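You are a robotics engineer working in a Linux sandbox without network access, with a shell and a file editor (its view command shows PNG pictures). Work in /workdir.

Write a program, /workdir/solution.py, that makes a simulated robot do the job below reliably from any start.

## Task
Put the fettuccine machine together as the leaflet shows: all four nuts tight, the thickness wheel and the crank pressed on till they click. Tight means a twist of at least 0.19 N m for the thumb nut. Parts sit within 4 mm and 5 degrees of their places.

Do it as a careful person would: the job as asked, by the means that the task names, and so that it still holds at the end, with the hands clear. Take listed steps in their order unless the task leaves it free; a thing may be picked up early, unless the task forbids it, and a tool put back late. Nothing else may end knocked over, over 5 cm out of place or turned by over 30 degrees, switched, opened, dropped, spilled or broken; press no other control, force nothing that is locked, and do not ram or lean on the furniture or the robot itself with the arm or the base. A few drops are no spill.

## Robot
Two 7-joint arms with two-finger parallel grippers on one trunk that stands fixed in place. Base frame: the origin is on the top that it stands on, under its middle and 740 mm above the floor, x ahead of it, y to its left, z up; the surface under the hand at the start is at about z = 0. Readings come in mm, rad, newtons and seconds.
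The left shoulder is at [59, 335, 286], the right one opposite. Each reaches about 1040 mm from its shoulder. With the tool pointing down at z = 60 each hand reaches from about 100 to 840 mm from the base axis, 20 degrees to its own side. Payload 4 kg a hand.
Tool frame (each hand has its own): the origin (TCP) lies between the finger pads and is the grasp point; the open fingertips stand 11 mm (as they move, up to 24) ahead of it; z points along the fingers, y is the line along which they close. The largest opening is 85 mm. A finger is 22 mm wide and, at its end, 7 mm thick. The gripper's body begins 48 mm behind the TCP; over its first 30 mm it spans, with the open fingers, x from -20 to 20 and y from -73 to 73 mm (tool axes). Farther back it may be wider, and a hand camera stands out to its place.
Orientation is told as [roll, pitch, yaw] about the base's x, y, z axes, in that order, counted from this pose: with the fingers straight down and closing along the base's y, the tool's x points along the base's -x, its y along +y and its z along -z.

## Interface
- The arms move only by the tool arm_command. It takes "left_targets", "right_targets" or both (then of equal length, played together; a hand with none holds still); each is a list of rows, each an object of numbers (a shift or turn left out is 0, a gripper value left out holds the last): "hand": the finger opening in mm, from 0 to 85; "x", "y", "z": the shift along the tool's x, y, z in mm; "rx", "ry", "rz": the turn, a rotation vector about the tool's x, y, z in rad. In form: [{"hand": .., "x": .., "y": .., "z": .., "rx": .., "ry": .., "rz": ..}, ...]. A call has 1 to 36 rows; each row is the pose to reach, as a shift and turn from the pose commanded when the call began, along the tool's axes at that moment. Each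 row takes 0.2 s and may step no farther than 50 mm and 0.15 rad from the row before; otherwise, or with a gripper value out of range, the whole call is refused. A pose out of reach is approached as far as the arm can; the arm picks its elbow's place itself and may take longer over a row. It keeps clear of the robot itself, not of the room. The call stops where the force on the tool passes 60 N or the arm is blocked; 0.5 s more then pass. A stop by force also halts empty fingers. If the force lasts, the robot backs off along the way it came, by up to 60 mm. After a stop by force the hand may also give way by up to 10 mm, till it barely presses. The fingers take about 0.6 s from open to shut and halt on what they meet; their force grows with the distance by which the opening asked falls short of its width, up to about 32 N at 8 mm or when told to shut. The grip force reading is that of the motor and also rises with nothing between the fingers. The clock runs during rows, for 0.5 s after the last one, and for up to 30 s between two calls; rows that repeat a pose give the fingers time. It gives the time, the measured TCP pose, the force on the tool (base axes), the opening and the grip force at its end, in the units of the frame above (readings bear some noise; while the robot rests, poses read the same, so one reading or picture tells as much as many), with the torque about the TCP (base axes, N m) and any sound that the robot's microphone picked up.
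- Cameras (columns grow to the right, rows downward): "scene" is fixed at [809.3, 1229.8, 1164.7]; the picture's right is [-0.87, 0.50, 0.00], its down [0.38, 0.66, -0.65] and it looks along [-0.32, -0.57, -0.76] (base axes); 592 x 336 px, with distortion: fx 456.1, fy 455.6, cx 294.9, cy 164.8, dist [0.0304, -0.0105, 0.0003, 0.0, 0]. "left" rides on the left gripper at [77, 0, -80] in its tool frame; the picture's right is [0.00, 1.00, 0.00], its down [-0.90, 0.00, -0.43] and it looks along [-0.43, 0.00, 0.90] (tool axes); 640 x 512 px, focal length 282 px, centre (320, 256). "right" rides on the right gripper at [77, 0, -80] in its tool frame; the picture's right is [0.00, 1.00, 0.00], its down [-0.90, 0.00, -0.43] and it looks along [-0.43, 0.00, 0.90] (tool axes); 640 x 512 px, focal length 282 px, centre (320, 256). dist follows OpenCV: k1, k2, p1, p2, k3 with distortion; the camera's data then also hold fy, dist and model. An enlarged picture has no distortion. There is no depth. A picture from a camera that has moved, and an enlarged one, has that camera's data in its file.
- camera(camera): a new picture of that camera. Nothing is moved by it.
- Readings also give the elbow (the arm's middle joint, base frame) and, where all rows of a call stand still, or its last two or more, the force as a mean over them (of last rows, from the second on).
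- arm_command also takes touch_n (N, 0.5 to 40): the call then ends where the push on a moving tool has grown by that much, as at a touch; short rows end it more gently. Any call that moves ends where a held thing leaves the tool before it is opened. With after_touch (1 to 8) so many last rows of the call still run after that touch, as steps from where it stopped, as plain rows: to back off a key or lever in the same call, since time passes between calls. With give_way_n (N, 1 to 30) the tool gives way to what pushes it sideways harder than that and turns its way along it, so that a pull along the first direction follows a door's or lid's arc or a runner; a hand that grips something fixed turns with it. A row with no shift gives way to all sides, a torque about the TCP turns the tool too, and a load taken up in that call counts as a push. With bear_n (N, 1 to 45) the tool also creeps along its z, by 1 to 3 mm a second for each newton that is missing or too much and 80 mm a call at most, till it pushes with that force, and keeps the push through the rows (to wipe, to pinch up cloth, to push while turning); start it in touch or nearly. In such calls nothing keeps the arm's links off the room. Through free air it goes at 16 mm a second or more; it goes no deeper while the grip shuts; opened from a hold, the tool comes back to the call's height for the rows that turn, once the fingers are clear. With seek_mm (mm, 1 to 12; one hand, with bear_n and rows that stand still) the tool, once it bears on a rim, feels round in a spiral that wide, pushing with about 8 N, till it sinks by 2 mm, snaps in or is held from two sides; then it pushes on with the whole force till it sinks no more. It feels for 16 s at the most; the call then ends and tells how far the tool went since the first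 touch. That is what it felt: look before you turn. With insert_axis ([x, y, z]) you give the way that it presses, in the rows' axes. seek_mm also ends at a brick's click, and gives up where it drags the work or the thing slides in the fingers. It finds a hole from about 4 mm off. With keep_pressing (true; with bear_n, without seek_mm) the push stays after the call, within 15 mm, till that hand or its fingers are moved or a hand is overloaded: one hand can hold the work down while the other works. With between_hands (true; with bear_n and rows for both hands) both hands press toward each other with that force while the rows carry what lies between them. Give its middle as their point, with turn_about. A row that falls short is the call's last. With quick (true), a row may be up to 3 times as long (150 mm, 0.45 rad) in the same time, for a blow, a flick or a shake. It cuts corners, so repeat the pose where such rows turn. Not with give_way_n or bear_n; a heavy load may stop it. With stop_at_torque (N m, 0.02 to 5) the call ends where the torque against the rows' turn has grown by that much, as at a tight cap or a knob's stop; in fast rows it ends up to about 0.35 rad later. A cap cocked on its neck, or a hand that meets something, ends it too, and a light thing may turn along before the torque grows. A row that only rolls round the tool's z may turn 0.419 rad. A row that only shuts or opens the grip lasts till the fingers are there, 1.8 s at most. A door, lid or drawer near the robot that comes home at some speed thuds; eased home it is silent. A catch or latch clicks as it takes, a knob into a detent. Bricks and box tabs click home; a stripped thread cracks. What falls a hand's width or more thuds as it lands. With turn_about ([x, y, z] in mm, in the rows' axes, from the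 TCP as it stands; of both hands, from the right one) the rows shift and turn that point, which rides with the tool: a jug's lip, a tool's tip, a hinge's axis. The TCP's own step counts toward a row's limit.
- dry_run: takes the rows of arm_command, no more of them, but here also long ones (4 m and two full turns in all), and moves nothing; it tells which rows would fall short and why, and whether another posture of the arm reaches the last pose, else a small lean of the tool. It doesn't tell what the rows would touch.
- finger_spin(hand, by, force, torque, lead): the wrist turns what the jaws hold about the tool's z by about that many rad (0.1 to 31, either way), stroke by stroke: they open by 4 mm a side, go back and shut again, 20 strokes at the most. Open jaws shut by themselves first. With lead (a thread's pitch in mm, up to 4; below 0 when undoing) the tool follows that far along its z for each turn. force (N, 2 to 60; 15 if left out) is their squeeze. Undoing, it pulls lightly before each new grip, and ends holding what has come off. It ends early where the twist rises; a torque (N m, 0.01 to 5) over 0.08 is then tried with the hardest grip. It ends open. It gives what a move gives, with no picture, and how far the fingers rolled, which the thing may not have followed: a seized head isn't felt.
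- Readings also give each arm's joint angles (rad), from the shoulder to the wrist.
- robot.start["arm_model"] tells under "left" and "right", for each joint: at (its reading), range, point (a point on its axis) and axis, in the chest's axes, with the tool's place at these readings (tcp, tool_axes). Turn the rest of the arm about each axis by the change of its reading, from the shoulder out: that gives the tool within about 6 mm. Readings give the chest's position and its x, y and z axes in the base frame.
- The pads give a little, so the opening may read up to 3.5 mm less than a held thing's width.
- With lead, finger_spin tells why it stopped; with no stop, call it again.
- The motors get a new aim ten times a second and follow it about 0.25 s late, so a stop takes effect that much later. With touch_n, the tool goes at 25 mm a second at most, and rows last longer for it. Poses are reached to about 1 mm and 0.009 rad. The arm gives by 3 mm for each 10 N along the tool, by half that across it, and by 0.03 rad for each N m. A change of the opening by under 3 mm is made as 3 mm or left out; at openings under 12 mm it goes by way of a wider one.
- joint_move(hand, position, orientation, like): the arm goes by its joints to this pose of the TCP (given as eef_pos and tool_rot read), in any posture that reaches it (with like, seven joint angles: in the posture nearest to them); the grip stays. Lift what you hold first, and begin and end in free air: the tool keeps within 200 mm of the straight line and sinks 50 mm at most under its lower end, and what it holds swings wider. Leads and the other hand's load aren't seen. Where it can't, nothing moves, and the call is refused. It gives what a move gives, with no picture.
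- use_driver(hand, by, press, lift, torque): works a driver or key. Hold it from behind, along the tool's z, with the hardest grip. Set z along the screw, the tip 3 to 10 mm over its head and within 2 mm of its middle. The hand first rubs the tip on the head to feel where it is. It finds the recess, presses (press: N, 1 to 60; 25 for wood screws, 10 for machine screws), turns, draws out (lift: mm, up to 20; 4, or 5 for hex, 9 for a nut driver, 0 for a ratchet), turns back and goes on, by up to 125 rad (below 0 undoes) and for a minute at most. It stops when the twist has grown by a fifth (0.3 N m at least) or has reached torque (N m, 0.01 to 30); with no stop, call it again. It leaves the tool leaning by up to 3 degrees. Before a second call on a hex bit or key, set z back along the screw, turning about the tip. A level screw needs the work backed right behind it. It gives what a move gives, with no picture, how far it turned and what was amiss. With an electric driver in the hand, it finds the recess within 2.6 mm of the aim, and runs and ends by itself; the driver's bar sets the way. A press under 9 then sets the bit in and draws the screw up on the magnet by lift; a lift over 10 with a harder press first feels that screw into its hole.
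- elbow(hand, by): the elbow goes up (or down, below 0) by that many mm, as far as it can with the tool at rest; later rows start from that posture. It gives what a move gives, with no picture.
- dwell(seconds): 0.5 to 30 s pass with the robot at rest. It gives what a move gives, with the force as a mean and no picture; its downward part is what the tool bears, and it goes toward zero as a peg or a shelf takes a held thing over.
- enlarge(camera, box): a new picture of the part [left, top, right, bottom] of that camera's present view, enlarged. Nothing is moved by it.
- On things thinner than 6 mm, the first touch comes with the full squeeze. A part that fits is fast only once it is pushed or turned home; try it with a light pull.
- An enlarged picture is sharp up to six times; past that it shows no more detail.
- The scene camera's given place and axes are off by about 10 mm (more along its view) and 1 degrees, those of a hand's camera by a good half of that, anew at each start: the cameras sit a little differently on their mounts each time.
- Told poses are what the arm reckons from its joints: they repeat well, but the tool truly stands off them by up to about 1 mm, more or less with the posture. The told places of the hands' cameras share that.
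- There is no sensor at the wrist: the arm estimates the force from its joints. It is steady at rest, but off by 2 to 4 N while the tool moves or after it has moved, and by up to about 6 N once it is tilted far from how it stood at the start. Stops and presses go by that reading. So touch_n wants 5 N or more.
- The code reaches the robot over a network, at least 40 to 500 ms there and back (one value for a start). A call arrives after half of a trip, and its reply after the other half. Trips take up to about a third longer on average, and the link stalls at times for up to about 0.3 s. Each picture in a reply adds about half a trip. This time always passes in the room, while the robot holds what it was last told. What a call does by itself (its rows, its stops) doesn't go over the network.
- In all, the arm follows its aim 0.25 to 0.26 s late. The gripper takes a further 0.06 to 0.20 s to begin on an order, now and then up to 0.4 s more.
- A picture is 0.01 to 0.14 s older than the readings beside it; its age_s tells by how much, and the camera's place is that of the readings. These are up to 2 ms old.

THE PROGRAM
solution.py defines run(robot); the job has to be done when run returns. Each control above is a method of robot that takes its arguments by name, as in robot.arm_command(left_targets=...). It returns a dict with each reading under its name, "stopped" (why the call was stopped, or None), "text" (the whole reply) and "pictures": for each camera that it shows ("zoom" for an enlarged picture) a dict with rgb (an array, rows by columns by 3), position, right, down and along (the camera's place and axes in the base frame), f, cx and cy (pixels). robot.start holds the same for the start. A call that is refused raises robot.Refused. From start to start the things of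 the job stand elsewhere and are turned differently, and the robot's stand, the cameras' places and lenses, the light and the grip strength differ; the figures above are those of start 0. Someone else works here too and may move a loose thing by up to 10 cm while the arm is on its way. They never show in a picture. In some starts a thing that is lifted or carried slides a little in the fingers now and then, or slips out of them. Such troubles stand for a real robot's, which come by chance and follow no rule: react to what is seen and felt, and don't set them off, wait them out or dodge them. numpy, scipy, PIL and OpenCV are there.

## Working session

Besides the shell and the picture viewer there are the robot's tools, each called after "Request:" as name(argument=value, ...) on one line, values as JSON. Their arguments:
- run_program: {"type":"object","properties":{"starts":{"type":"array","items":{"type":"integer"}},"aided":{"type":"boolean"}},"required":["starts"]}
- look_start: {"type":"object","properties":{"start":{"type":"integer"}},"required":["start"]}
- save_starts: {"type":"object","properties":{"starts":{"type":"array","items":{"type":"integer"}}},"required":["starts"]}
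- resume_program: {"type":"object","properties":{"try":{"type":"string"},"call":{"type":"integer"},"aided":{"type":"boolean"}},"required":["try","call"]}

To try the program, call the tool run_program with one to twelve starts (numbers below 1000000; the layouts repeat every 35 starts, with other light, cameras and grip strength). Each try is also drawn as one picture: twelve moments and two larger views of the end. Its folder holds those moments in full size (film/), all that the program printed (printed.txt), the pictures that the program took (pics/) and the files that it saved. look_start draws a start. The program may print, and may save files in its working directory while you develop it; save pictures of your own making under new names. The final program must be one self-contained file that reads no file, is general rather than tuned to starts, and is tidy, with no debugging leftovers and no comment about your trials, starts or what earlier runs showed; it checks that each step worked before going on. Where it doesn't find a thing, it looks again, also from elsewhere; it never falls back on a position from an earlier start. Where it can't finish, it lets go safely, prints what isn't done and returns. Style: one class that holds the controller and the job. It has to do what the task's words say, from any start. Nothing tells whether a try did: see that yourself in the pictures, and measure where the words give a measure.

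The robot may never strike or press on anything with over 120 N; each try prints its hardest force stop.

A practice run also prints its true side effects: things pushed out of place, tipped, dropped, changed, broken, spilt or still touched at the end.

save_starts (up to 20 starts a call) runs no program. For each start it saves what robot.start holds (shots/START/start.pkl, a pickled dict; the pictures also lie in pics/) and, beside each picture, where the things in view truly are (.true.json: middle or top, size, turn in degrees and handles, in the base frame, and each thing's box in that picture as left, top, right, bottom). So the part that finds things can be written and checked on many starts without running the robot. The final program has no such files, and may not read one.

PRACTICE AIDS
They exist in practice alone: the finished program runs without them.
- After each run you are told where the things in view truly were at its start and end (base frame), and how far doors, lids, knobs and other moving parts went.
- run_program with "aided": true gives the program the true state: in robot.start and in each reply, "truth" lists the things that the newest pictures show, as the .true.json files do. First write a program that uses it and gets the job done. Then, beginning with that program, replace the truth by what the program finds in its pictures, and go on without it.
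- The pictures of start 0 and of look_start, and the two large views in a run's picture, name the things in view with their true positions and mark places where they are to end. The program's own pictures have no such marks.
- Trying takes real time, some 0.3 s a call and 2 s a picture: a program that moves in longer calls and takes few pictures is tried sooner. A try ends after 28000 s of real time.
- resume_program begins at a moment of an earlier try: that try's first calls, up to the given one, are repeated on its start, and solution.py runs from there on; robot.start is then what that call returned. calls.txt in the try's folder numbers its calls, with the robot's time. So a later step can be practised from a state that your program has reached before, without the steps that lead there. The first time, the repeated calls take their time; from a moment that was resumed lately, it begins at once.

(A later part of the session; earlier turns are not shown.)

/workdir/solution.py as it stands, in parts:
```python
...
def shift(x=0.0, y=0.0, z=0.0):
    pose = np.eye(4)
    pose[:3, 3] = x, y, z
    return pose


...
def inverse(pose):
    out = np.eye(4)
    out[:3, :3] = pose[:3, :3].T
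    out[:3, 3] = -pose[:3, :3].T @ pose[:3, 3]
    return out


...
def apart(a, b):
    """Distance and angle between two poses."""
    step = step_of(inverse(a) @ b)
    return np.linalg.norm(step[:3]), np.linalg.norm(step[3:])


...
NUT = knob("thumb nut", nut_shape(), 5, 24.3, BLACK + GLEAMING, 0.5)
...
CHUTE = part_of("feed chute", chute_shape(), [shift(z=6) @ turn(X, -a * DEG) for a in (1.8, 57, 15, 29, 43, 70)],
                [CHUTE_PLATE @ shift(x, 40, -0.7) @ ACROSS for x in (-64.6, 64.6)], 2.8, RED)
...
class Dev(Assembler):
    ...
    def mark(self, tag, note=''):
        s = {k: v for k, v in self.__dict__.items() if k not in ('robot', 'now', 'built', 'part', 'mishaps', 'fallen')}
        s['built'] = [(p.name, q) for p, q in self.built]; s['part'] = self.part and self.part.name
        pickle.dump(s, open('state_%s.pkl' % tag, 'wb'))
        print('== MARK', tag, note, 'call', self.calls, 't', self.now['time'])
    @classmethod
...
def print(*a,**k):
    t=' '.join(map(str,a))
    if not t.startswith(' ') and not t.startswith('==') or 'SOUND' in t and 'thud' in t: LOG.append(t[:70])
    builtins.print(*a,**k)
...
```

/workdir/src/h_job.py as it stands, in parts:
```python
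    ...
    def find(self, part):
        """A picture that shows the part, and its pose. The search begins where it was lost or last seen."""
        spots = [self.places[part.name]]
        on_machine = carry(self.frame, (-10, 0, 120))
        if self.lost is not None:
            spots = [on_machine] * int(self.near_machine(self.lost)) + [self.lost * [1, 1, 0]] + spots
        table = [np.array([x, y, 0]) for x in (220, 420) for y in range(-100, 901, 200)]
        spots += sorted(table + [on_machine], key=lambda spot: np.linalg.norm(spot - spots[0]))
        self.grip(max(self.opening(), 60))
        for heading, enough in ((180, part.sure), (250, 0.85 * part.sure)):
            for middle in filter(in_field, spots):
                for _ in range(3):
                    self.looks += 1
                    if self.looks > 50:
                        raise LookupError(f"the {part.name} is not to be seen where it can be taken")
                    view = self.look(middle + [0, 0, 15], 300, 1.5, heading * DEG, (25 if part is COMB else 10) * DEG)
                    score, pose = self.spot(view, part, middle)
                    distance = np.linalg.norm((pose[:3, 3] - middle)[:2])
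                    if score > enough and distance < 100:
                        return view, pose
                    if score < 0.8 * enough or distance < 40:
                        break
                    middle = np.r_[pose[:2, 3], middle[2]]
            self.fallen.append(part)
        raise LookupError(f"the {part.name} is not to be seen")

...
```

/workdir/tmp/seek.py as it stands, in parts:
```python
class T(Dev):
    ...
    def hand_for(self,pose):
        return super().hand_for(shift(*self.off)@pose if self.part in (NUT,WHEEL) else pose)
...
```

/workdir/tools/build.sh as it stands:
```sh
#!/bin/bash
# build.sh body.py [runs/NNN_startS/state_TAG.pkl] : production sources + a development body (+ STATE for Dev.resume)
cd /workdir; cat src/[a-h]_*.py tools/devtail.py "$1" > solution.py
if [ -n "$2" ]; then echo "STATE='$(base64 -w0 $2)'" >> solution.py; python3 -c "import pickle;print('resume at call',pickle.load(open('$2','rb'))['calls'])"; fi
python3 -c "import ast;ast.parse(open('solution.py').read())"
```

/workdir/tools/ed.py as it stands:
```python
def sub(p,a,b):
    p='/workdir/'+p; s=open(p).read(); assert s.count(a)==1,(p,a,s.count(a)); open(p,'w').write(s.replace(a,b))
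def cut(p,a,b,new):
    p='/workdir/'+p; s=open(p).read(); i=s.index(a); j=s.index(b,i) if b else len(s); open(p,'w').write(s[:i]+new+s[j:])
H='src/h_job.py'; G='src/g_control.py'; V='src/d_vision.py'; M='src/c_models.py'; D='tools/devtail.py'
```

Request:
run_program(starts=[5,20,23,31,40,55,58,66,75,90,93,101], aided=true)

```text
start 5: the program crashed; ended at 143 s after 43 calls; force stops 0; side effects: none; picture: runs/034_start5/film.png
truly, at the start (base frame, mm): pasta machine frame middle [416.0, 339.0, 75.0], turned 70.0 degrees; long grooved roller middle [363.0, 8.0, 24.0], turned 166.0 degrees; short grooved roller middle [454.0, -19.0, 24.0], turned 166.0 degrees; smooth roller middle [407.0, -11.0, 24.0], turned 166.0 degrees; smooth roller middle [314.0, 4.0, 24.0], turned 166.0 degrees; scraper comb middle [275.0, 10.0, 32.0], turned 81.0 degrees; feed chute middle [215.0, 20.0, 51.0], turned 81.0 degrees; flour dish middle [294.0, 722.0, 13.0], turned 89.0 degrees; bearing bar middle [308.0, 544.0, 11.0], turned 89.0 degrees; bearing bar middle [309.0, 599.0, 11.0], turned 89.0 degrees; thumb nut middle [431.0, 542.0, 13.0], turned 89.0 degrees; thumb nut middle [432.0, 597.0, 13.0], turned 89.0 degrees; thumb nut middle [483.0, 541.0, 13.0], turned 89.0 degrees; thumb nut middle [484.0, 596.0, 13.0], turned 89.0 degrees; thickness wheel middle [438.0, 788.0, 14.0], turned -138.0 degrees; hand crank middle [452.0, 687.0, 14.0], turned 179.0 degrees
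truly, at the end (base frame, mm): pasta machine frame middle [349.0, 311.0, 75.0], turned 86.0 degrees; long grooved roller middle [363.0, 8.0, 24.0], turned 166.0 degrees; short grooved roller middle [454.0, -19.0, 24.0], turned 166.0 degrees; smooth roller middle [407.0, -11.0, 24.0], turned 166.0 degrees; smooth roller middle [314.0, 4.0, 24.0], turned 166.0 degrees; scraper comb middle [275.0, 10.0, 32.0], turned 81.0 degrees; feed chute middle [215.0, 20.0, 51.0], turned 81.0 degrees; flour dish middle [294.0, 722.0, 13.0], turned 89.0 degrees; bearing bar middle [308.0, 544.0, 11.0], turned 89.0 degrees; bearing bar middle [309.0, 599.0, 11.0], turned 89.0 degrees; thumb nut middle [431.0, 542.0, 13.0], turned 89.0 degrees; thumb nut middle [432.0, 597.0, 13.0], turned 89.0 degrees; thumb nut middle [483.0, 541.0, 13.0], turned 89.0 degrees; thumb nut middle [484.0, 596.0, 13.0], turned 89.0 degrees; thickness wheel middle [438.0, 788.0, 14.0], turned -138.0 degrees; hand crank middle [452.0, 687.0, 14.0], turned 179.0 degrees
  v001 found frame [423.6 357.3] 70.4
  mount [ 1.4  5.5 -6.1  0.3 -0.4 -0.2] [421.5 358.7] [([416.0, 339.0, 75.0], 70.0)]
  v006 spot crank 0.74 [486.  642.6  13.3] [69.9 68.4 68.4] TRUE-EST [-1.4  1.7  0.7] tilt 90
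  v007 found frame [359.2 328.6] 65.7
  v008 found frame [349.5 332.1] 86.2
  OFF [1.1 0.6]
Traceback (most recent call last):
  File "solution.py", line 1541, in run
    A.install(*step[:3 if step[0] is NUT else 4])
    ~~~~~~~~~^^^^^^^^^^^^^^^^^^^^^^^^^^^^^^^^^^^^
  File "solution.py", line 1480, in install
    self.mark('%02d' % len(self.built), part.name); super().install(part, seat, *a)
    ~~~~~~~~~^^^^^^^^^^^^^^^^^^^^^^^^^^^^^^^^^^^^^
  File "solution.py", line 1497, in mark
    pickle.dump(s, open('state_%s.pkl' % tag, 'wb'))
    ~~~~~~~~~~~^^^^^^^^^^^^^^^^^^^^^^^^^^^^^^^^^^^^^
_pickle.PicklingError: Can't pickle <class '<run_path>.Shape'>: import of module '<run_path>' failed

start 20: the program crashed; ended at 110 s after 32 calls; force stops 0; side effects: none; picture: runs/034_start20/film.png
truly, at the start (base frame, mm): pasta machine frame middle [365.0, 297.0, 75.0], turned 72.0 degrees; long grooved roller middle [327.0, -40.0, 24.0], turned 164.0 degrees; short grooved roller middle [416.0, -71.0, 24.0], turned 163.0 degrees; smooth roller middle [370.0, -62.0, 24.0], turned 163.0 degrees; smooth roller middle [278.0, -42.0, 24.0], turned 163.0 degrees; scraper comb middle [239.0, -34.0, 32.0], turned 78.0 degrees; feed chute middle [180.0, -21.0, 51.0], turned 78.0 degrees; flour dish middle [240.0, 671.0, 13.0], turned 89.0 degrees; bearing bar middle [255.0, 494.0, 11.0], turned 89.0 degrees; bearing bar middle [256.0, 549.0, 11.0], turned 89.0 degrees; thumb nut middle [378.0, 492.0, 13.0], turned 89.0 degrees; thumb nut middle [379.0, 547.0, 13.0], turned 89.0 degrees; thumb nut middle [430.0, 492.0, 13.0], turned 89.0 degrees; thumb nut middle [431.0, 547.0, 13.0], turned 89.0 degrees; thickness wheel middle [388.0, 718.0, 14.0],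 turned 53.0 degrees; hand crank middle [398.0, 637.0, 14.0], turned 179.0 degrees
truly, at the end (base frame, mm): pasta machine frame middle [349.0, 295.0, 75.0], turned 86.0 degrees; long grooved roller middle [327.0, -40.0, 24.0], turned 164.0 degrees; short grooved roller middle [416.0, -71.0, 24.0], turned 163.0 degrees; smooth roller middle [370.0, -62.0, 24.0], turned 163.0 degrees; smooth roller middle [278.0, -42.0, 24.0], turned 163.0 degrees; scraper comb middle [239.0, -34.0, 32.0], turned 78.0 degrees; feed chute middle [180.0, -21.0, 51.0], turned 78.0 degrees; flour dish middle [240.0, 671.0, 13.0], turned 89.0 degrees; bearing bar middle [255.0, 494.0, 11.0], turned 89.0 degrees; bearing bar middle [256.0, 549.0, 11.0], turned 89.0 degrees; thumb nut middle [378.0, 492.0, 13.0], turned 89.0 degrees; thumb nut middle [379.0, 547.0, 13.0], turned 89.0 degrees; thumb nut middle [430.0, 492.0, 13.0], turned 89.0 degrees; thumb nut middle [431.0, 547.0, 13.0], turned 89.0 degrees; thickness wheel middle [388.0, 718.0, 14.0], turned 53.0 degrees; hand crank middle [398.0, 637.0, 14.0], turned 179.0 degrees
  v001 found frame [370.1 310.6] 72.6
  mount [-5.7  2.5  0.5  0.6 -0.3  0.4] [371.3 317.2] [([365.0, 297.0, 75.0], 72.0)]
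  v006 spot crank 0.61 [432.5 594.4  13.7] [69.6 68.7 68.7] TRUE-EST [-1.6  0.1  0.3] tilt 90
  v007 found frame [351.3 315.7] 85.4
  OFF [ 1.1 -0.7]
Traceback (most recent call last):
  File "solution.py", line 1541, in run
    A.install(*step[:3 if step[0] is NUT else 4])
    ~~~~~~~~~^^^^^^^^^^^^^^^^^^^^^^^^^^^^^^^^^^^^
  File "solution.py", line 1480, in install
    self.mark('%02d' % len(self.built), part.name); super().install(part, seat, *a)
    ~~~~~~~~~^^^^^^^^^^^^^^^^^^^^^^^^^^^^^^^^^^^^^
  File "solution.py", line 1497, in mark
    pickle.dump(s, open('state_%s.pkl' % tag, 'wb'))
    ~~~~~~~~~~~^^^^^^^^^^^^^^^^^^^^^^^^^^^^^^^^^^^^^
_pickle.PicklingError: Can't pickle <class '<run_path>.Shape'>: import of module '<run_path>' failed

start 23: the program crashed; ended at 144 s after 43 calls; force stops 0; side effects: none; picture: runs/034_start23/film.png
truly, at the start (base frame, mm): pasta machine frame middle [424.0, 329.0, 75.0], turned 81.0 degrees; long grooved roller middle [370.0, 0.0, 24.0], turned 162.0 degrees; short grooved roller middle [459.0, -33.0, 24.0], turned 161.0 degrees; smooth roller middle [413.0, -22.0, 24.0], turned 161.0 degrees; smooth roller middle [322.0, 0.0, 24.0], turned 161.0 degrees; scraper comb middle [283.0, 9.0, 32.0], turned 76.0 degrees; feed chute middle [224.0, 23.0, 51.0], turned 76.0 degrees; flour dish middle [290.0, 722.0, 13.0], turned 90.0 degrees; bearing bar middle [307.0, 545.0, 11.0], turned 90.0 degrees; bearing bar middle [307.0, 600.0, 11.0], turned 90.0 degrees; thumb nut middle [430.0, 545.0, 13.0], turned 90.0 degrees; thumb nut middle [430.0, 600.0, 13.0], turned 90.0 degrees; thumb nut middle [482.0, 545.0, 13.0], turned 90.0 degrees; thumb nut middle [482.0, 600.0, 13.0], turned 90.0 degrees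; thickness wheel middle [470.0, 765.0, 14.0], turned 90.0 degrees; hand crank middle [448.0, 690.0, 14.0], turned 180.0 degrees
truly, at the end (base frame, mm): pasta machine frame middle [342.0, 314.0, 75.0], turned 91.0 degrees; long grooved roller middle [370.0, 0.0, 24.0], turned 162.0 degrees; short grooved roller middle [459.0, -33.0, 24.0], turned 161.0 degrees; smooth roller middle [413.0, -22.0, 24.0], turned 161.0 degrees; smooth roller middle [322.0, 0.0, 24.0], turned 161.0 degrees; scraper comb middle [283.0, 9.0, 32.0], turned 76.0 degrees; feed chute middle [224.0, 23.0, 51.0], turned 76.0 degrees; flour dish middle [290.0, 722.0, 13.0], turned 90.0 degrees; bearing bar middle [307.0, 545.0, 11.0], turned 90.0 degrees; bearing bar middle [307.0, 600.0, 11.0], turned 90.0 degrees; thumb nut middle [430.0, 545.0, 13.0], turned 90.0 degrees; thumb nut middle [430.0, 600.0, 13.0], turned 90.0 degrees; thumb nut middle [482.0, 545.0, 13.0], turned 90.0 degrees; thumb nut middle [482.0, 600.0, 13.0], turned 90.0 degrees; thickness wheel middle [470.0, 765.0, 14.0], turned 90.0 degrees; hand crank middle [448.0, 690.0, 14.0], turned 180.0 degrees
  v001 found frame [431.3 346.4] 81.3
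  mount [ 0.6  4.   2.3  0.1 -0.5 -0.1] [427.5 349.2] [([424.0, 329.0, 75.0], 81.0)]
  v006 spot crank 0.76 [485.3 646.7  12.2] [69.4 69.  69. ] TRUE-EST [-4.1  1.1  1.8] tilt 90
  v007 found frame [355.2 332.9] 77.9
  v008 found frame [341.6 335. ] 90.9
  OFF [-1.2  0.4]
Traceback (most recent call last):
  File "solution.py", line 1541, in run
    A.install(*step[:3 if step[0] is NUT else 4])
    ~~~~~~~~~^^^^^^^^^^^^^^^^^^^^^^^^^^^^^^^^^^^^
  File "solution.py", line 1480, in install
    self.mark('%02d' % len(self.built), part.name); super().install(part, seat, *a)
    ~~~~~~~~~^^^^^^^^^^^^^^^^^^^^^^^^^^^^^^^^^^^^^
  File "solution.py", line 1497, in mark
    pickle.dump(s, open('state_%s.pkl' % tag, 'wb'))
    ~~~~~~~~~~~^^^^^^^^^^^^^^^^^^^^^^^^^^^^^^^^^^^^^
_pickle.PicklingError: Can't pickle <class '<run_path>.Shape'>: import of module '<run_path>' failed

start 31: the program crashed; ended at 105 s after 32 calls; force stops 0; side effects: none; picture: runs/034_start31/film.png
truly, at the start (base frame, mm): pasta machine frame middle [370.0, 342.0, 75.0], turned 98.0 degrees; long grooved roller middle [364.0, 40.0, 24.0], turned 171.0 degrees; short grooved roller middle [457.0, 21.0, 24.0], turned 170.0 degrees; smooth roller middle [410.0, 25.0, 24.0], turned 170.0 degrees; smooth roller middle [317.0, 33.0, 24.0], turned 170.0 degrees; scraper comb middle [277.0, 36.0, 32.0], turned 85.0 degrees; feed chute middle [216.0, 41.0, 51.0], turned 85.0 degrees; flour dish middle [290.0, 722.0, 13.0], turned 90.0 degrees; bearing bar middle [307.0, 545.0, 11.0], turned 90.0 degrees; bearing bar middle [307.0, 600.0, 11.0], turned 90.0 degrees; thumb nut middle [430.0, 545.0, 13.0], turned 90.0 degrees; thumb nut middle [430.0, 600.0, 13.0], turned 90.0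 degrees; thumb nut middle [482.0, 545.0, 13.0], turned 90.0 degrees; thumb nut middle [482.0, 600.0, 13.0], turned 90.0 degrees; thickness wheel middle [433.0, 789.0, 14.0], turned 121.0 degrees; hand crank middle [448.0, 690.0, 14.0], turned 180.0 degrees
truly, at the end (base frame, mm): pasta machine frame middle [343.0, 326.0, 75.0], turned 87.0 degrees; long grooved roller middle [364.0, 40.0, 24.0], turned 171.0 degrees; short grooved roller middle [457.0, 21.0, 24.0], turned 170.0 degrees; smooth roller middle [410.0, 25.0, 24.0], turned 170.0 degrees; smooth roller middle [317.0, 33.0, 24.0], turned 170.0 degrees; scraper comb middle [277.0, 36.0, 32.0], turned 85.0 degrees; feed chute middle [216.0, 41.0, 51.0], turned 85.0 degrees; flour dish middle [290.0, 722.0, 13.0], turned 90.0 degrees; bearing bar middle [307.0, 545.0, 11.0], turned 90.0 degrees; bearing bar middle [307.0, 600.0, 11.0], turned 90.0 degrees; thumb nut middle [430.0, 545.0, 13.0], turned 90.0 degrees; thumb nut middle [430.0, 600.0, 13.0], turned 90.0 degrees; thumb nut middle [482.0, 545.0, 13.0], turned 90.0 degrees; thumb nut middle [482.0, 600.0, 13.0], turned 90.0 degrees; thickness wheel middle [433.0, 789.0, 14.0], turned 121.0 degrees; hand crank middle [448.0, 690.0, 14.0], turned 180.0 degrees
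  v001 found frame [362.7 363. ] 98.3
  mount [ 2.1 -1.8 -1.7  0.3 -0.3  0.4] [367.4 361.8] [([370.0, 342.0, 75.0], 98.0)]
  v006 spot crank 0.80 [484.8 647.4  11.9] [69.4 69.1 69.1] TRUE-EST [-3.5  0.5  2.1] tilt 90
  v007 found frame [343.7 346.5] 87.4
  OFF [-0.1 -1.3]
Traceback (most recent call last):
  File "solution.py", line 1541, in run
    A.install(*step[:3 if step[0] is NUT else 4])
    ~~~~~~~~~^^^^^^^^^^^^^^^^^^^^^^^^^^^^^^^^^^^^
  File "solution.py", line 1480, in install
    self.mark('%02d' % len(self.built), part.name); super().install(part, seat, *a)
    ~~~~~~~~~^^^^^^^^^^^^^^^^^^^^^^^^^^^^^^^^^^^^^
  File "solution.py", line 1497, in mark
    pickle.dump(s, open('state_%s.pkl' % tag, 'wb'))
    ~~~~~~~~~~~^^^^^^^^^^^^^^^^^^^^^^^^^^^^^^^^^^^^^
_pickle.PicklingError: Can't pickle <class '<run_path>.Shape'>: import of module '<run_path>' failed

start 40: the program crashed; ended at 144 s after 43 calls; force stops 0; side effects: none; picture: runs/034_start40/film.png
truly, at the start (base frame, mm): pasta machine frame middle [416.0, 339.0, 75.0], turned 70.0 degrees; long grooved roller middle [363.0, 8.0, 24.0], turned 166.0 degrees; short grooved roller middle [454.0, -19.0, 24.0], turned 166.0 degrees; smooth roller middle [407.0, -11.0, 24.0], turned 166.0 degrees; smooth roller middle [314.0, 4.0, 24.0], turned 166.0 degrees; scraper comb middle [275.0, 10.0, 32.0], turned 81.0 degrees; feed chute middle [215.0, 20.0, 51.0], turned 81.0 degrees; flour dish middle [294.0, 722.0, 13.0], turned 89.0 degrees; bearing bar middle [308.0, 544.0, 11.0], turned 89.0 degrees; bearing bar middle [309.0, 599.0, 11.0], turned 89.0 degrees; thumb nut middle [431.0, 542.0, 13.0], turned 89.0 degrees; thumb nut middle [432.0, 597.0, 13.0], turned 89.0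 degrees; thumb nut middle [483.0, 541.0, 13.0], turned 89.0 degrees; thumb nut middle [484.0, 596.0, 13.0], turned 89.0 degrees; thickness wheel middle [438.0, 788.0, 14.0], turned -138.0 degrees; hand crank middle [452.0, 687.0, 14.0], turned 179.0 degrees
truly, at the end (base frame, mm): pasta machine frame middle [347.0, 314.0, 75.0], turned 87.0 degrees; long grooved roller middle [363.0, 8.0, 24.0], turned 166.0 degrees; short grooved roller middle [454.0, -19.0, 24.0], turned 166.0 degrees; smooth roller middle [407.0, -11.0, 24.0], turned 166.0 degrees; smooth roller middle [314.0, 4.0, 24.0], turned 166.0 degrees; scraper comb middle [275.0, 10.0, 32.0], turned 81.0 degrees; feed chute middle [215.0, 20.0, 51.0], turned 81.0 degrees; flour dish middle [294.0, 722.0, 13.0], turned 89.0 degrees; bearing bar middle [308.0, 544.0, 11.0], turned 89.0 degrees; bearing bar middle [309.0, 599.0, 11.0], turned 89.0 degrees; thumb nut middle [431.0, 542.0, 13.0], turned 89.0 degrees; thumb nut middle [432.0, 597.0, 13.0], turned 89.0 degrees; thumb nut middle [483.0, 541.0, 13.0], turned 89.0 degrees; thumb nut middle [484.0, 596.0, 13.0], turned 89.0 degrees; thickness wheel middle [438.0, 788.0, 14.0], turned -138.0 degrees; hand crank middle [452.0, 687.0, 14.0], turned 179.0 degrees
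  v001 found frame [415.3 352.8] 69.8
  mount [-3.4 -4.4 -0.3  0.4 -0.2 -0.3] [421.8 358.8] [([416.0, 339.0, 75.0], 70.0)]
  v006 spot crank 0.73 [487.2 641.8  11.8] [70.  68.1 68.1] TRUE-EST [-2.9  2.3  2.2] tilt 90
  v007 found frame [355.8 331.4] 66.2
  v008 found frame [347.  334.5] 87.2
  OFF [-0.9 -0.9]
Traceback (most recent call last):
  File "solution.py", line 1541, in run
    A.install(*step[:3 if step[0] is NUT else 4])
    ~~~~~~~~~^^^^^^^^^^^^^^^^^^^^^^^^^^^^^^^^^^^^
  File "solution.py", line 1480, in install
    self.mark('%02d' % len(self.built), part.name); super().install(part, seat, *a)
    ~~~~~~~~~^^^^^^^^^^^^^^^^^^^^^^^^^^^^^^^^^^^^^
  File "solution.py", line 1497, in mark
    pickle.dump(s, open('state_%s.pkl' % tag, 'wb'))
    ~~~~~~~~~~~^^^^^^^^^^^^^^^^^^^^^^^^^^^^^^^^^^^^^
_pickle.PicklingError: Can't pickle <class '<run_path>.Shape'>: import of module '<run_path>' failed

start 55: the program crashed; ended at 114 s after 32 calls; force stops 0; side effects: none; picture: runs/034_start55/film.png
truly, at the start (base frame, mm): pasta machine frame middle [365.0, 297.0, 75.0], turned 72.0 degrees; long grooved roller middle [327.0, -40.0, 24.0], turned 164.0 degrees; short grooved roller middle [416.0, -71.0, 24.0], turned 163.0 degrees; smooth roller middle [370.0, -62.0, 24.0], turned 163.0 degrees; smooth roller middle [278.0, -42.0, 24.0], turned 163.0 degrees; scraper comb middle [239.0, -34.0, 32.0], turned 78.0 degrees; feed chute middle [180.0, -21.0, 51.0], turned 78.0 degrees; flour dish middle [240.0, 671.0, 13.0], turned 89.0 degrees; bearing bar middle [255.0, 494.0, 11.0], turned 89.0 degrees; bearing bar middle [256.0, 549.0, 11.0], turned 89.0 degrees; thumb nut middle [378.0, 492.0, 13.0], turned 89.0 degrees; thumb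 nut middle [379.0, 547.0, 13.0], turned 89.0 degrees; thumb nut middle [430.0, 492.0, 13.0], turned 89.0 degrees; thumb nut middle [431.0, 547.0, 13.0], turned 89.0 degrees; thickness wheel middle [388.0, 718.0, 14.0], turned 53.0 degrees; hand crank middle [398.0, 637.0, 14.0], turned 179.0 degrees
truly, at the end (base frame, mm): pasta machine frame middle [350.0, 293.0, 75.0], turned 86.0 degrees; long grooved roller middle [327.0, -40.0, 24.0], turned 164.0 degrees; short grooved roller middle [416.0, -71.0, 24.0], turned 163.0 degrees; smooth roller middle [370.0, -62.0, 24.0], turned 163.0 degrees; smooth roller middle [278.0, -42.0, 24.0], turned 163.0 degrees; scraper comb middle [239.0, -34.0, 32.0], turned 78.0 degrees; feed chute middle [180.0, -21.0, 51.0], turned 78.0 degrees; flour dish middle [240.0, 671.0, 13.0], turned 89.0 degrees; bearing bar middle [255.0, 494.0, 11.0], turned 89.0 degrees; bearing bar middle [256.0, 549.0, 11.0], turned 89.0 degrees; thumb nut middle [378.0, 492.0, 13.0], turned 89.0 degrees; thumb nut middle [379.0, 547.0, 13.0], turned 89.0 degrees; thumb nut middle [430.0, 492.0, 13.0], turned 89.0 degrees; thumb nut middle [431.0, 547.0, 13.0], turned 89.0 degrees; thickness wheel middle [388.0, 718.0, 14.0], turned 53.0 degrees; hand crank middle [398.0, 637.0, 14.0], turned 179.0 degrees
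  v001 found frame [373.4 313.4] 72.9
  mount [-3.6  2.5  3.7  0.1 -0.   0.2] [370.4 316.8] [([365.0, 297.0, 75.0], 72.0)]
  v006 spot crank 0.58 [434.4 594.8  13.1] [69.4 69.1 69.1] TRUE-EST [-3.1  0.   0.9] tilt 90
  v007 found frame [350.8 313.4] 86.1
  OFF [ 1.  -0.8]
Traceback (most recent call last):
  File "solution.py", line 1541, in run
    A.install(*step[:3 if step[0] is NUT else 4])
    ~~~~~~~~~^^^^^^^^^^^^^^^^^^^^^^^^^^^^^^^^^^^^
  File "solution.py", line 1480, in install
    self.mark('%02d' % len(self.built), part.name); super().install(part, seat, *a)
    ~~~~~~~~~^^^^^^^^^^^^^^^^^^^^^^^^^^^^^^^^^^^^^
  File "solution.py", line 1497, in mark
    pickle.dump(s, open('state_%s.pkl' % tag, 'wb'))
    ~~~~~~~~~~~^^^^^^^^^^^^^^^^^^^^^^^^^^^^^^^^^^^^^
_pickle.PicklingError: Can't pickle <class '<run_path>.Shape'>: import of module '<run_path>' failed

start 58: the program crashed; ended at 155 s after 43 calls; force stops 0; side effects: none; picture: runs/034_start58/film.png
truly, at the start (base frame, mm): pasta machine frame middle [424.0, 329.0, 75.0], turned 81.0 degrees; long grooved roller middle [370.0, 0.0, 24.0], turned 162.0 degrees; short grooved roller middle [459.0, -33.0, 24.0], turned 161.0 degrees; smooth roller middle [413.0, -22.0, 24.0], turned 161.0 degrees; smooth roller middle [322.0, 0.0, 24.0], turned 161.0 degrees; scraper comb middle [283.0, 9.0, 32.0], turned 76.0 degrees; feed chute middle [224.0, 23.0, 51.0], turned 76.0 degrees; flour dish middle [290.0, 722.0, 13.0], turned 90.0 degrees; bearing bar middle [307.0, 545.0, 11.0], turned 90.0 degrees; bearing bar middle [307.0, 600.0, 11.0], turned 90.0 degrees; thumb nut middle [430.0, 545.0, 13.0], turned 90.0 degrees; thumb nut middle [430.0, 600.0, 13.0], turned 90.0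 degrees; thumb nut middle [482.0, 545.0, 13.0], turned 90.0 degrees; thumb nut middle [482.0, 600.0, 13.0], turned 90.0 degrees; thickness wheel middle [470.0, 765.0, 14.0], turned 90.0 degrees; hand crank middle [448.0, 690.0, 14.0], turned 180.0 degrees
truly, at the end (base frame, mm): pasta machine frame middle [347.0, 313.0, 75.0], turned 87.0 degrees; long grooved roller middle [370.0, 0.0, 24.0], turned 162.0 degrees; short grooved roller middle [459.0, -33.0, 24.0], turned 161.0 degrees; smooth roller middle [413.0, -22.0, 24.0], turned 161.0 degrees; smooth roller middle [322.0, 0.0, 24.0], turned 161.0 degrees; scraper comb middle [283.0, 9.0, 32.0], turned 76.0 degrees; feed chute middle [224.0, 23.0, 51.0], turned 76.0 degrees; flour dish middle [290.0, 722.0, 13.0], turned 90.0 degrees; bearing bar middle [307.0, 545.0, 11.0], turned 90.0 degrees; bearing bar middle [307.0, 600.0, 11.0], turned 90.0 degrees; thumb nut middle [430.0, 545.0, 13.0], turned 90.0 degrees; thumb nut middle [430.0, 600.0, 13.0], turned 90.0 degrees; thumb nut middle [482.0, 545.0, 13.0], turned 90.0 degrees; thumb nut middle [482.0, 600.0, 13.0], turned 90.0 degrees; thickness wheel middle [470.0, 765.0, 14.0], turned 90.0 degrees; hand crank middle [448.0, 690.0, 14.0], turned 180.0 degrees
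  v001 found frame [430.9 354.1] 80.4
  mount [ 4.6  3.2  0.9 -0.1  0.3 -0.6] [426.5 349.4] [([424.0, 329.0, 75.0], 81.0)]
  v006 spot crank 0.74 [483.2 645.9  11.7] [69.5 68.9 68.9] TRUE-EST [-2.1  1.8  2.3] tilt 90
  v007 found frame [355.8 333.9] 76.1
  v008 found frame [347.5 334.2] 86.7
  OFF [ 0.9 -1. ]
Traceback (most recent call last):
  File "solution.py", line 1541, in run
    A.install(*step[:3 if step[0] is NUT else 4])
    ~~~~~~~~~^^^^^^^^^^^^^^^^^^^^^^^^^^^^^^^^^^^^
  File "solution.py", line 1480, in install
    self.mark('%02d' % len(self.built), part.name); super().install(part, seat, *a)
    ~~~~~~~~~^^^^^^^^^^^^^^^^^^^^^^^^^^^^^^^^^^^^^
  File "solution.py", line 1497, in mark
    pickle.dump(s, open('state_%s.pkl' % tag, 'wb'))
    ~~~~~~~~~~~^^^^^^^^^^^^^^^^^^^^^^^^^^^^^^^^^^^^^
_pickle.PicklingError: Can't pickle <class '<run_path>.Shape'>: import of module '<run_path>' failed

start 66: the program crashed; ended at 107 s after 32 calls; force stops 0; side effects: none; picture: runs/034_start66/film.png
truly, at the start (base frame, mm): pasta machine frame middle [370.0, 342.0, 75.0], turned 98.0 degrees; long grooved roller middle [364.0, 40.0, 24.0], turned 171.0 degrees; short grooved roller middle [457.0, 21.0, 24.0], turned 170.0 degrees; smooth roller middle [410.0, 25.0, 24.0], turned 170.0 degrees; smooth roller middle [317.0, 33.0, 24.0], turned 170.0 degrees; scraper comb middle [277.0, 36.0, 32.0], turned 85.0 degrees; feed chute middle [216.0, 41.0, 51.0], turned 85.0 degrees; flour dish middle [290.0, 722.0, 13.0], turned 90.0 degrees; bearing bar middle [307.0, 545.0, 11.0], turned 90.0 degrees; bearing bar middle [307.0, 600.0, 11.0], turned 90.0 degrees; thumb nut middle [430.0, 545.0, 13.0], turned 90.0 degrees; thumb nut middle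 [430.0, 600.0, 13.0], turned 90.0 degrees; thumb nut middle [482.0, 545.0, 13.0], turned 90.0 degrees; thumb nut middle [482.0, 600.0, 13.0], turned 90.0 degrees; thickness wheel middle [433.0, 789.0, 14.0], turned 121.0 degrees; hand crank middle [448.0, 690.0, 14.0], turned 180.0 degrees
truly, at the end (base frame, mm): pasta machine frame middle [343.0, 327.0, 75.0], turned 88.0 degrees; long grooved roller middle [364.0, 40.0, 24.0], turned 171.0 degrees; short grooved roller middle [457.0, 21.0, 24.0], turned 170.0 degrees; smooth roller middle [410.0, 25.0, 24.0], turned 170.0 degrees; smooth roller middle [317.0, 33.0, 24.0], turned 170.0 degrees; scraper comb middle [277.0, 36.0, 32.0], turned 85.0 degrees; feed chute middle [216.0, 41.0, 51.0], turned 85.0 degrees; flour dish middle [290.0, 722.0, 13.0], turned 90.0 degrees; bearing bar middle [307.0, 545.0, 11.0], turned 90.0 degrees; bearing bar middle [307.0, 600.0, 11.0], turned 90.0 degrees; thumb nut middle [430.0, 545.0, 13.0], turned 90.0 degrees; thumb nut middle [430.0, 600.0, 13.0], turned 90.0 degrees; thumb nut middle [482.0, 545.0, 13.0], turned 90.0 degrees; thumb nut middle [482.0, 600.0, 13.0], turned 90.0 degrees; thickness wheel middle [433.0, 789.0, 14.0], turned 121.0 degrees; hand crank middle [448.0, 690.0, 14.0], turned 180.0 degrees
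  v001 found frame [366.1 369.6] 97.7
  mount [ 3.7 -1.6 -4.5 -0.1  0.5  0.3] [368. 362.] [([370.0, 342.0, 75.0], 98.0)]
  v006 spot crank 0.77 [484.7 646.4  12.2] [69.4 69.  69. ] TRUE-EST [-3.5  1.4  1.8] tilt 90
  v007 found frame [345.  347.5] 87.5
  OFF [ 0.9 -0.9]
Traceback (most recent call last):
  File "solution.py", line 1541, in run
    A.install(*step[:3 if step[0] is NUT else 4])
    ~~~~~~~~~^^^^^^^^^^^^^^^^^^^^^^^^^^^^^^^^^^^^
  File "solution.py", line 1480, in install
    self.mark('%02d' % len(self.built), part.name); super().install(part, seat, *a)
    ~~~~~~~~~^^^^^^^^^^^^^^^^^^^^^^^^^^^^^^^^^^^^^
  File "solution.py", line 1497, in mark
    pickle.dump(s, open('state_%s.pkl' % tag, 'wb'))
    ~~~~~~~~~~~^^^^^^^^^^^^^^^^^^^^^^^^^^^^^^^^^^^^^
_pickle.PicklingError: Can't pickle <class '<run_path>.Shape'>: import of module '<run_path>' failed

start 75: the program crashed; ended at 148 s after 43 calls; force stops 0; side effects: none; picture: runs/034_start75/film.png
truly, at the start (base frame, mm): pasta machine frame middle [416.0, 339.0, 75.0], turned 70.0 degrees; long grooved roller middle [363.0, 8.0, 24.0], turned 166.0 degrees; short grooved roller middle [454.0, -19.0, 24.0], turned 166.0 degrees; smooth roller middle [407.0, -11.0, 24.0], turned 166.0 degrees; smooth roller middle [314.0, 4.0, 24.0], turned 166.0 degrees; scraper comb middle [275.0, 10.0, 32.0], turned 81.0 degrees; feed chute middle [215.0, 20.0, 51.0], turned 81.0 degrees; flour dish middle [294.0, 722.0, 13.0], turned 89.0 degrees; bearing bar middle [308.0, 544.0, 11.0], turned 89.0 degrees; bearing bar middle [309.0, 599.0, 11.0], turned 89.0 degrees; thumb nut middle [431.0, 542.0, 13.0], turned 89.0 degrees; thumb nut middle [432.0, 597.0, 13.0], turned 89.0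 degrees; thumb nut middle [483.0, 541.0, 13.0], turned 89.0 degrees; thumb nut middle [484.0, 596.0, 13.0], turned 89.0 degrees; thickness wheel middle [438.0, 788.0, 14.0], turned -138.0 degrees; hand crank middle [452.0, 687.0, 14.0], turned 179.0 degrees
truly, at the end (base frame, mm): pasta machine frame middle [346.0, 314.0, 75.0], turned 88.0 degrees; long grooved roller middle [363.0, 8.0, 24.0], turned 166.0 degrees; short grooved roller middle [454.0, -19.0, 24.0], turned 166.0 degrees; smooth roller middle [407.0, -11.0, 24.0], turned 166.0 degrees; smooth roller middle [314.0, 4.0, 24.0], turned 166.0 degrees; scraper comb middle [275.0, 10.0, 32.0], turned 81.0 degrees; feed chute middle [215.0, 20.0, 51.0], turned 81.0 degrees; flour dish middle [294.0, 722.0, 13.0], turned 89.0 degrees; bearing bar middle [308.0, 544.0, 11.0], turned 89.0 degrees; bearing bar middle [309.0, 599.0, 11.0], turned 89.0 degrees; thumb nut middle [431.0, 542.0, 13.0], turned 89.0 degrees; thumb nut middle [432.0, 597.0, 13.0], turned 89.0 degrees; thumb nut middle [483.0, 541.0, 13.0], turned 89.0 degrees; thumb nut middle [484.0, 596.0, 13.0], turned 89.0 degrees; thickness wheel middle [438.0, 788.0, 14.0], turned -138.0 degrees; hand crank middle [452.0, 687.0, 14.0], turned 179.0 degrees
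  v001 found frame [420.6 360.9] 70.0
  mount [-3.1 -0.3 -6.3 -0.1  0.9 -0.1] [422.  358.9] [([416.0, 339.0, 75.0], 70.0)]
  v006 spot crank 0.82 [487.1 643.7  12.7] [69.8 68.5 68.5] TRUE-EST [-2.4  0.7  1.3] tilt 90
  v007 found frame [356.8 329.1] 67.3
  v008 found frame [346.4 334.2] 87.9
  OFF [-0.4 -1.2]
Traceback (most recent call last):
  File "solution.py", line 1541, in run
    A.install(*step[:3 if step[0] is NUT else 4])
    ~~~~~~~~~^^^^^^^^^^^^^^^^^^^^^^^^^^^^^^^^^^^^
  File "solution.py", line 1480, in install
    self.mark('%02d' % len(self.built), part.name); super().install(part, seat, *a)
    ~~~~~~~~~^^^^^^^^^^^^^^^^^^^^^^^^^^^^^^^^^^^^^
  File "solution.py", line 1497, in mark
    pickle.dump(s, open('state_%s.pkl' % tag, 'wb'))
    ~~~~~~~~~~~^^^^^^^^^^^^^^^^^^^^^^^^^^^^^^^^^^^^^
_pickle.PicklingError: Can't pickle <class '<run_path>.Shape'>: import of module '<run_path>' failed

start 90: the program crashed; ended at 107 s after 32 calls; force stops 0; side effects: none; picture: runs/034_start90/film.png
truly, at the start (base frame, mm): pasta machine frame middle [365.0, 297.0, 75.0], turned 72.0 degrees; long grooved roller middle [327.0, -40.0, 24.0], turned 164.0 degrees; short grooved roller middle [416.0, -71.0, 24.0], turned 163.0 degrees; smooth roller middle [370.0, -62.0, 24.0], turned 163.0 degrees; smooth roller middle [278.0, -42.0, 24.0], turned 163.0 degrees; scraper comb middle [239.0, -34.0, 32.0], turned 78.0 degrees; feed chute middle [180.0, -21.0, 51.0], turned 78.0 degrees; flour dish middle [240.0, 671.0, 13.0], turned 89.0 degrees; bearing bar middle [255.0, 494.0, 11.0], turned 89.0 degrees; bearing bar middle [256.0, 549.0, 11.0], turned 89.0 degrees; thumb nut middle [378.0, 492.0, 13.0], turned 89.0 degrees; thumb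 nut middle [379.0, 547.0, 13.0], turned 89.0 degrees; thumb nut middle [430.0, 492.0, 13.0], turned 89.0 degrees; thumb nut middle [431.0, 547.0, 13.0], turned 89.0 degrees; thickness wheel middle [388.0, 718.0, 14.0], turned 53.0 degrees; hand crank middle [398.0, 637.0, 14.0], turned 179.0 degrees
truly, at the end (base frame, mm): pasta machine frame middle [347.0, 295.0, 75.0], turned 87.0 degrees; long grooved roller middle [327.0, -40.0, 24.0], turned 164.0 degrees; short grooved roller middle [416.0, -71.0, 24.0], turned 163.0 degrees; smooth roller middle [370.0, -62.0, 24.0], turned 163.0 degrees; smooth roller middle [278.0, -42.0, 24.0], turned 163.0 degrees; scraper comb middle [239.0, -34.0, 32.0], turned 78.0 degrees; feed chute middle [180.0, -21.0, 51.0], turned 78.0 degrees; flour dish middle [240.0, 671.0, 13.0], turned 89.0 degrees; bearing bar middle [255.0, 494.0, 11.0], turned 89.0 degrees; bearing bar middle [256.0, 549.0, 11.0], turned 89.0 degrees; thumb nut middle [378.0, 492.0, 13.0], turned 89.0 degrees; thumb nut middle [379.0, 547.0, 13.0], turned 89.0 degrees; thumb nut middle [430.0, 492.0, 13.0], turned 89.0 degrees; thumb nut middle [431.0, 547.0, 13.0], turned 89.0 degrees; thickness wheel middle [388.0, 718.0, 14.0], turned 53.0 degrees; hand crank middle [398.0, 637.0, 14.0], turned 179.0 degrees
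  v001 found frame [370.6 316.5] 71.8
  mount [ 1.9  3.2  6.3  0.7 -0.2 -0.5] [370.7 316.8] [([365.0, 297.0, 75.0], 72.0)]
  v006 spot crank 0.64 [433.  593.3  11.3] [69.9 68.3 68.3] TRUE-EST [-2.5  0.9  2.7] tilt 90
  v007 found frame [348.1 316. ] 86.6
  OFF [0.4 1.2]
Traceback (most recent call last):
  File "solution.py", line 1541, in run
    A.install(*step[:3 if step[0] is NUT else 4])
    ~~~~~~~~~^^^^^^^^^^^^^^^^^^^^^^^^^^^^^^^^^^^^
  File "solution.py", line 1480, in install
    self.mark('%02d' % len(self.built), part.name); super().install(part, seat, *a)
    ~~~~~~~~~^^^^^^^^^^^^^^^^^^^^^^^^^^^^^^^^^^^^^
  File "solution.py", line 1497, in mark
    pickle.dump(s, open('state_%s.pkl' % tag, 'wb'))
    ~~~~~~~~~~~^^^^^^^^^^^^^^^^^^^^^^^^^^^^^^^^^^^^^
_pickle.PicklingError: Can't pickle <class '<run_path>.Shape'>: import of module '<run_path>' failed

start 93: the program crashed; ended at 142 s after 43 calls; force stops 0; side effects: none; picture: runs/034_start93/film.png
truly, at the start (base frame, mm): pasta machine frame middle [424.0, 329.0, 75.0], turned 81.0 degrees; long grooved roller middle [370.0, 0.0, 24.0], turned 162.0 degrees; short grooved roller middle [459.0, -33.0, 24.0], turned 161.0 degrees; smooth roller middle [413.0, -22.0, 24.0], turned 161.0 degrees; smooth roller middle [322.0, 0.0, 24.0], turned 161.0 degrees; scraper comb middle [283.0, 9.0, 32.0], turned 76.0 degrees; feed chute middle [224.0, 23.0, 51.0], turned 76.0 degrees; flour dish middle [290.0, 722.0, 13.0], turned 90.0 degrees; bearing bar middle [307.0, 545.0, 11.0], turned 90.0 degrees; bearing bar middle [307.0, 600.0, 11.0], turned 90.0 degrees; thumb nut middle [430.0, 545.0, 13.0], turned 90.0 degrees; thumb nut middle [430.0, 600.0, 13.0], turned 90.0 degrees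; thumb nut middle [482.0, 545.0, 13.0], turned 90.0 degrees; thumb nut middle [482.0, 600.0, 13.0], turned 90.0 degrees; thickness wheel middle [470.0, 765.0, 14.0], turned 90.0 degrees; hand crank middle [448.0, 690.0, 14.0], turned 180.0 degrees
truly, at the end (base frame, mm): pasta machine frame middle [344.0, 312.0, 75.0], turned 88.0 degrees; long grooved roller middle [370.0, 0.0, 24.0], turned 162.0 degrees; short grooved roller middle [459.0, -33.0, 24.0], turned 161.0 degrees; smooth roller middle [413.0, -22.0, 24.0], turned 161.0 degrees; smooth roller middle [322.0, 0.0, 24.0], turned 161.0 degrees; scraper comb middle [283.0, 9.0, 32.0], turned 76.0 degrees; feed chute middle [224.0, 23.0, 51.0], turned 76.0 degrees; flour dish middle [290.0, 722.0, 13.0], turned 90.0 degrees; bearing bar middle [307.0, 545.0, 11.0], turned 90.0 degrees; bearing bar middle [307.0, 600.0, 11.0], turned 90.0 degrees; thumb nut middle [430.0, 545.0, 13.0], turned 90.0 degrees; thumb nut middle [430.0, 600.0, 13.0], turned 90.0 degrees; thumb nut middle [482.0, 545.0, 13.0], turned 90.0 degrees; thumb nut middle [482.0, 600.0, 13.0], turned 90.0 degrees; thickness wheel middle [470.0, 765.0, 14.0], turned 90.0 degrees; hand crank middle [448.0, 690.0, 14.0], turned 180.0 degrees
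  v001 found frame [425.8 347.3] 80.4
  mount [ 0.  -2.7 -2.2 -0.1 -0.  -0.7] [427.6 349.8] [([424.0, 329.0, 75.0], 81.0)]
  v006 spot crank 0.77 [482.5 648.3  14.3] [69.4 69.1 69.1] TRUE-EST [-1.2 -0.4 -0.3] tilt 90
  v007 found frame [357.4 333.5] 75.6
  v008 found frame [344.8 333.1] 88.0
  OFF [0.6 1.1]
Traceback (most recent call last):
  File "solution.py", line 1541, in run
    A.install(*step[:3 if step[0] is NUT else 4])
    ~~~~~~~~~^^^^^^^^^^^^^^^^^^^^^^^^^^^^^^^^^^^^
  File "solution.py", line 1480, in install
    self.mark('%02d' % len(self.built), part.name); super().install(part, seat, *a)
    ~~~~~~~~~^^^^^^^^^^^^^^^^^^^^^^^^^^^^^^^^^^^^^
  File "solution.py", line 1497, in mark
    pickle.dump(s, open('state_%s.pkl' % tag, 'wb'))
    ~~~~~~~~~~~^^^^^^^^^^^^^^^^^^^^^^^^^^^^^^^^^^^^^
_pickle.PicklingError: Can't pickle <class '<run_path>.Shape'>: import of module '<run_path>' failed

start 101: the program crashed; ended at 105 s after 32 calls; force stops 0; side effects: none; picture: runs/034_start101/film.png
truly, at the start (base frame, mm): pasta machine frame middle [370.0, 342.0, 75.0], turned 98.0 degrees; long grooved roller middle [364.0, 40.0, 24.0], turned 171.0 degrees; short grooved roller middle [457.0, 21.0, 24.0], turned 170.0 degrees; smooth roller middle [410.0, 25.0, 24.0], turned 170.0 degrees; smooth roller middle [317.0, 33.0, 24.0], turned 170.0 degrees; scraper comb middle [277.0, 36.0, 32.0], turned 85.0 degrees; feed chute middle [216.0, 41.0, 51.0], turned 85.0 degrees; flour dish middle [290.0, 722.0, 13.0], turned 90.0 degrees; bearing bar middle [307.0, 545.0, 11.0], turned 90.0 degrees; bearing bar middle [307.0, 600.0, 11.0], turned 90.0 degrees; thumb nut middle [430.0, 545.0, 13.0], turned 90.0 degrees; thumb nut middle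 [430.0, 600.0, 13.0], turned 90.0 degrees; thumb nut middle [482.0, 545.0, 13.0], turned 90.0 degrees; thumb nut middle [482.0, 600.0, 13.0], turned 90.0 degrees; thickness wheel middle [433.0, 789.0, 14.0], turned 121.0 degrees; hand crank middle [448.0, 690.0, 14.0], turned 180.0 degrees
truly, at the end (base frame, mm): pasta machine frame middle [343.0, 327.0, 75.0], turned 88.0 degrees; long grooved roller middle [364.0, 40.0, 24.0], turned 171.0 degrees; short grooved roller middle [457.0, 21.0, 24.0], turned 170.0 degrees; smooth roller middle [410.0, 25.0, 24.0], turned 170.0 degrees; smooth roller middle [317.0, 33.0, 24.0], turned 170.0 degrees; scraper comb middle [277.0, 36.0, 32.0], turned 85.0 degrees; feed chute middle [216.0, 41.0, 51.0], turned 85.0 degrees; flour dish middle [290.0, 722.0, 13.0], turned 90.0 degrees; bearing bar middle [307.0, 545.0, 11.0], turned 90.0 degrees; bearing bar middle [307.0, 600.0, 11.0], turned 90.0 degrees; thumb nut middle [430.0, 545.0, 13.0], turned 90.0 degrees; thumb nut middle [430.0, 600.0, 13.0], turned 90.0 degrees; thumb nut middle [482.0, 545.0, 13.0], turned 90.0 degrees; thumb nut middle [482.0, 600.0, 13.0], turned 90.0 degrees; thickness wheel middle [433.0, 789.0, 14.0], turned 121.0 degrees; hand crank middle [448.0, 690.0, 14.0], turned 180.0 degrees
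  v001 found frame [375.2 363.9] 98.2
  mount [ 2.1  3.8  8.  -0.5 -0.1  0.2] [366.8 362.1] [([370.0, 342.0, 75.0], 98.0)]
  v006 spot crank 0.82 [483.6 646.9  12. ] [69.4 69.1 69.1] TRUE-EST [-2.2  1.   2. ] tilt 90
  v007 found frame [342.9 347.4] 88.3
  OFF [-0.6  1.2]
Traceback (most recent call last):
  File "solution.py", line 1541, in run
    A.install(*step[:3 if step[0] is NUT else 4])
    ~~~~~~~~~^^^^^^^^^^^^^^^^^^^^^^^^^^^^^^^^^^^^
  File "solution.py", line 1480, in install
    self.mark('%02d' % len(self.built), part.name); super().install(part, seat, *a)
    ~~~~~~~~~^^^^^^^^^^^^^^^^^^^^^^^^^^^^^^^^^^^^^
  File "solution.py", line 1497, in mark
    pickle.dump(s, open('state_%s.pkl' % tag, 'wb'))
    ~~~~~~~~~~~^^^^^^^^^^^^^^^^^^^^^^^^^^^^^^^^^^^^^
_pickle.PicklingError: Can't pickle <class '<run_path>.Shape'>: import of module '<run_path>' failed
```

```bash
cd /workdir && cat > tmp/e.py <<'E'
exec(open('tools/ed.py').read())
cut(D,"        s = {k: v for k, v in self.__dict__.items() if k not in","        print('== MARK'","")
E
python3 tmp/e.py && tools/build.sh tmp/seek.py && sed -i 's/self.looks > 50/self.looks > 7/' solution.py && grep -n "def mark" -A3 solution.py
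python3 - <<'E'
# a stand-in robot, to catch typos before a real run
exec(open('/workdir/solution.py').read())
import pickle
A=T.__new__(T); A.off=np.zeros(2); A.part=NUT; A.frame=np.eye(4); A.held=np.eye(4); print(A.hand_for(np.eye(4))[:3,3])
taken=inverse(CHUTE.grasps[2]@shift(z=-4)); print(apart(min((inverse(g) for g in CHUTE.grasps),key=lambda g:sum(apart(g,taken)*np.array([1,100]))),taken))
E
```

```text
1494:    def mark(self, tag, note=''):
1495-        print('== MARK', tag, note, 'call', self.calls, 't', self.now['time'])
1496-    @classmethod
1497-    def resume(cls, robot, blob, calls=None):
[0. 0. 0.]
(3.999999999999999, 0.0)
```

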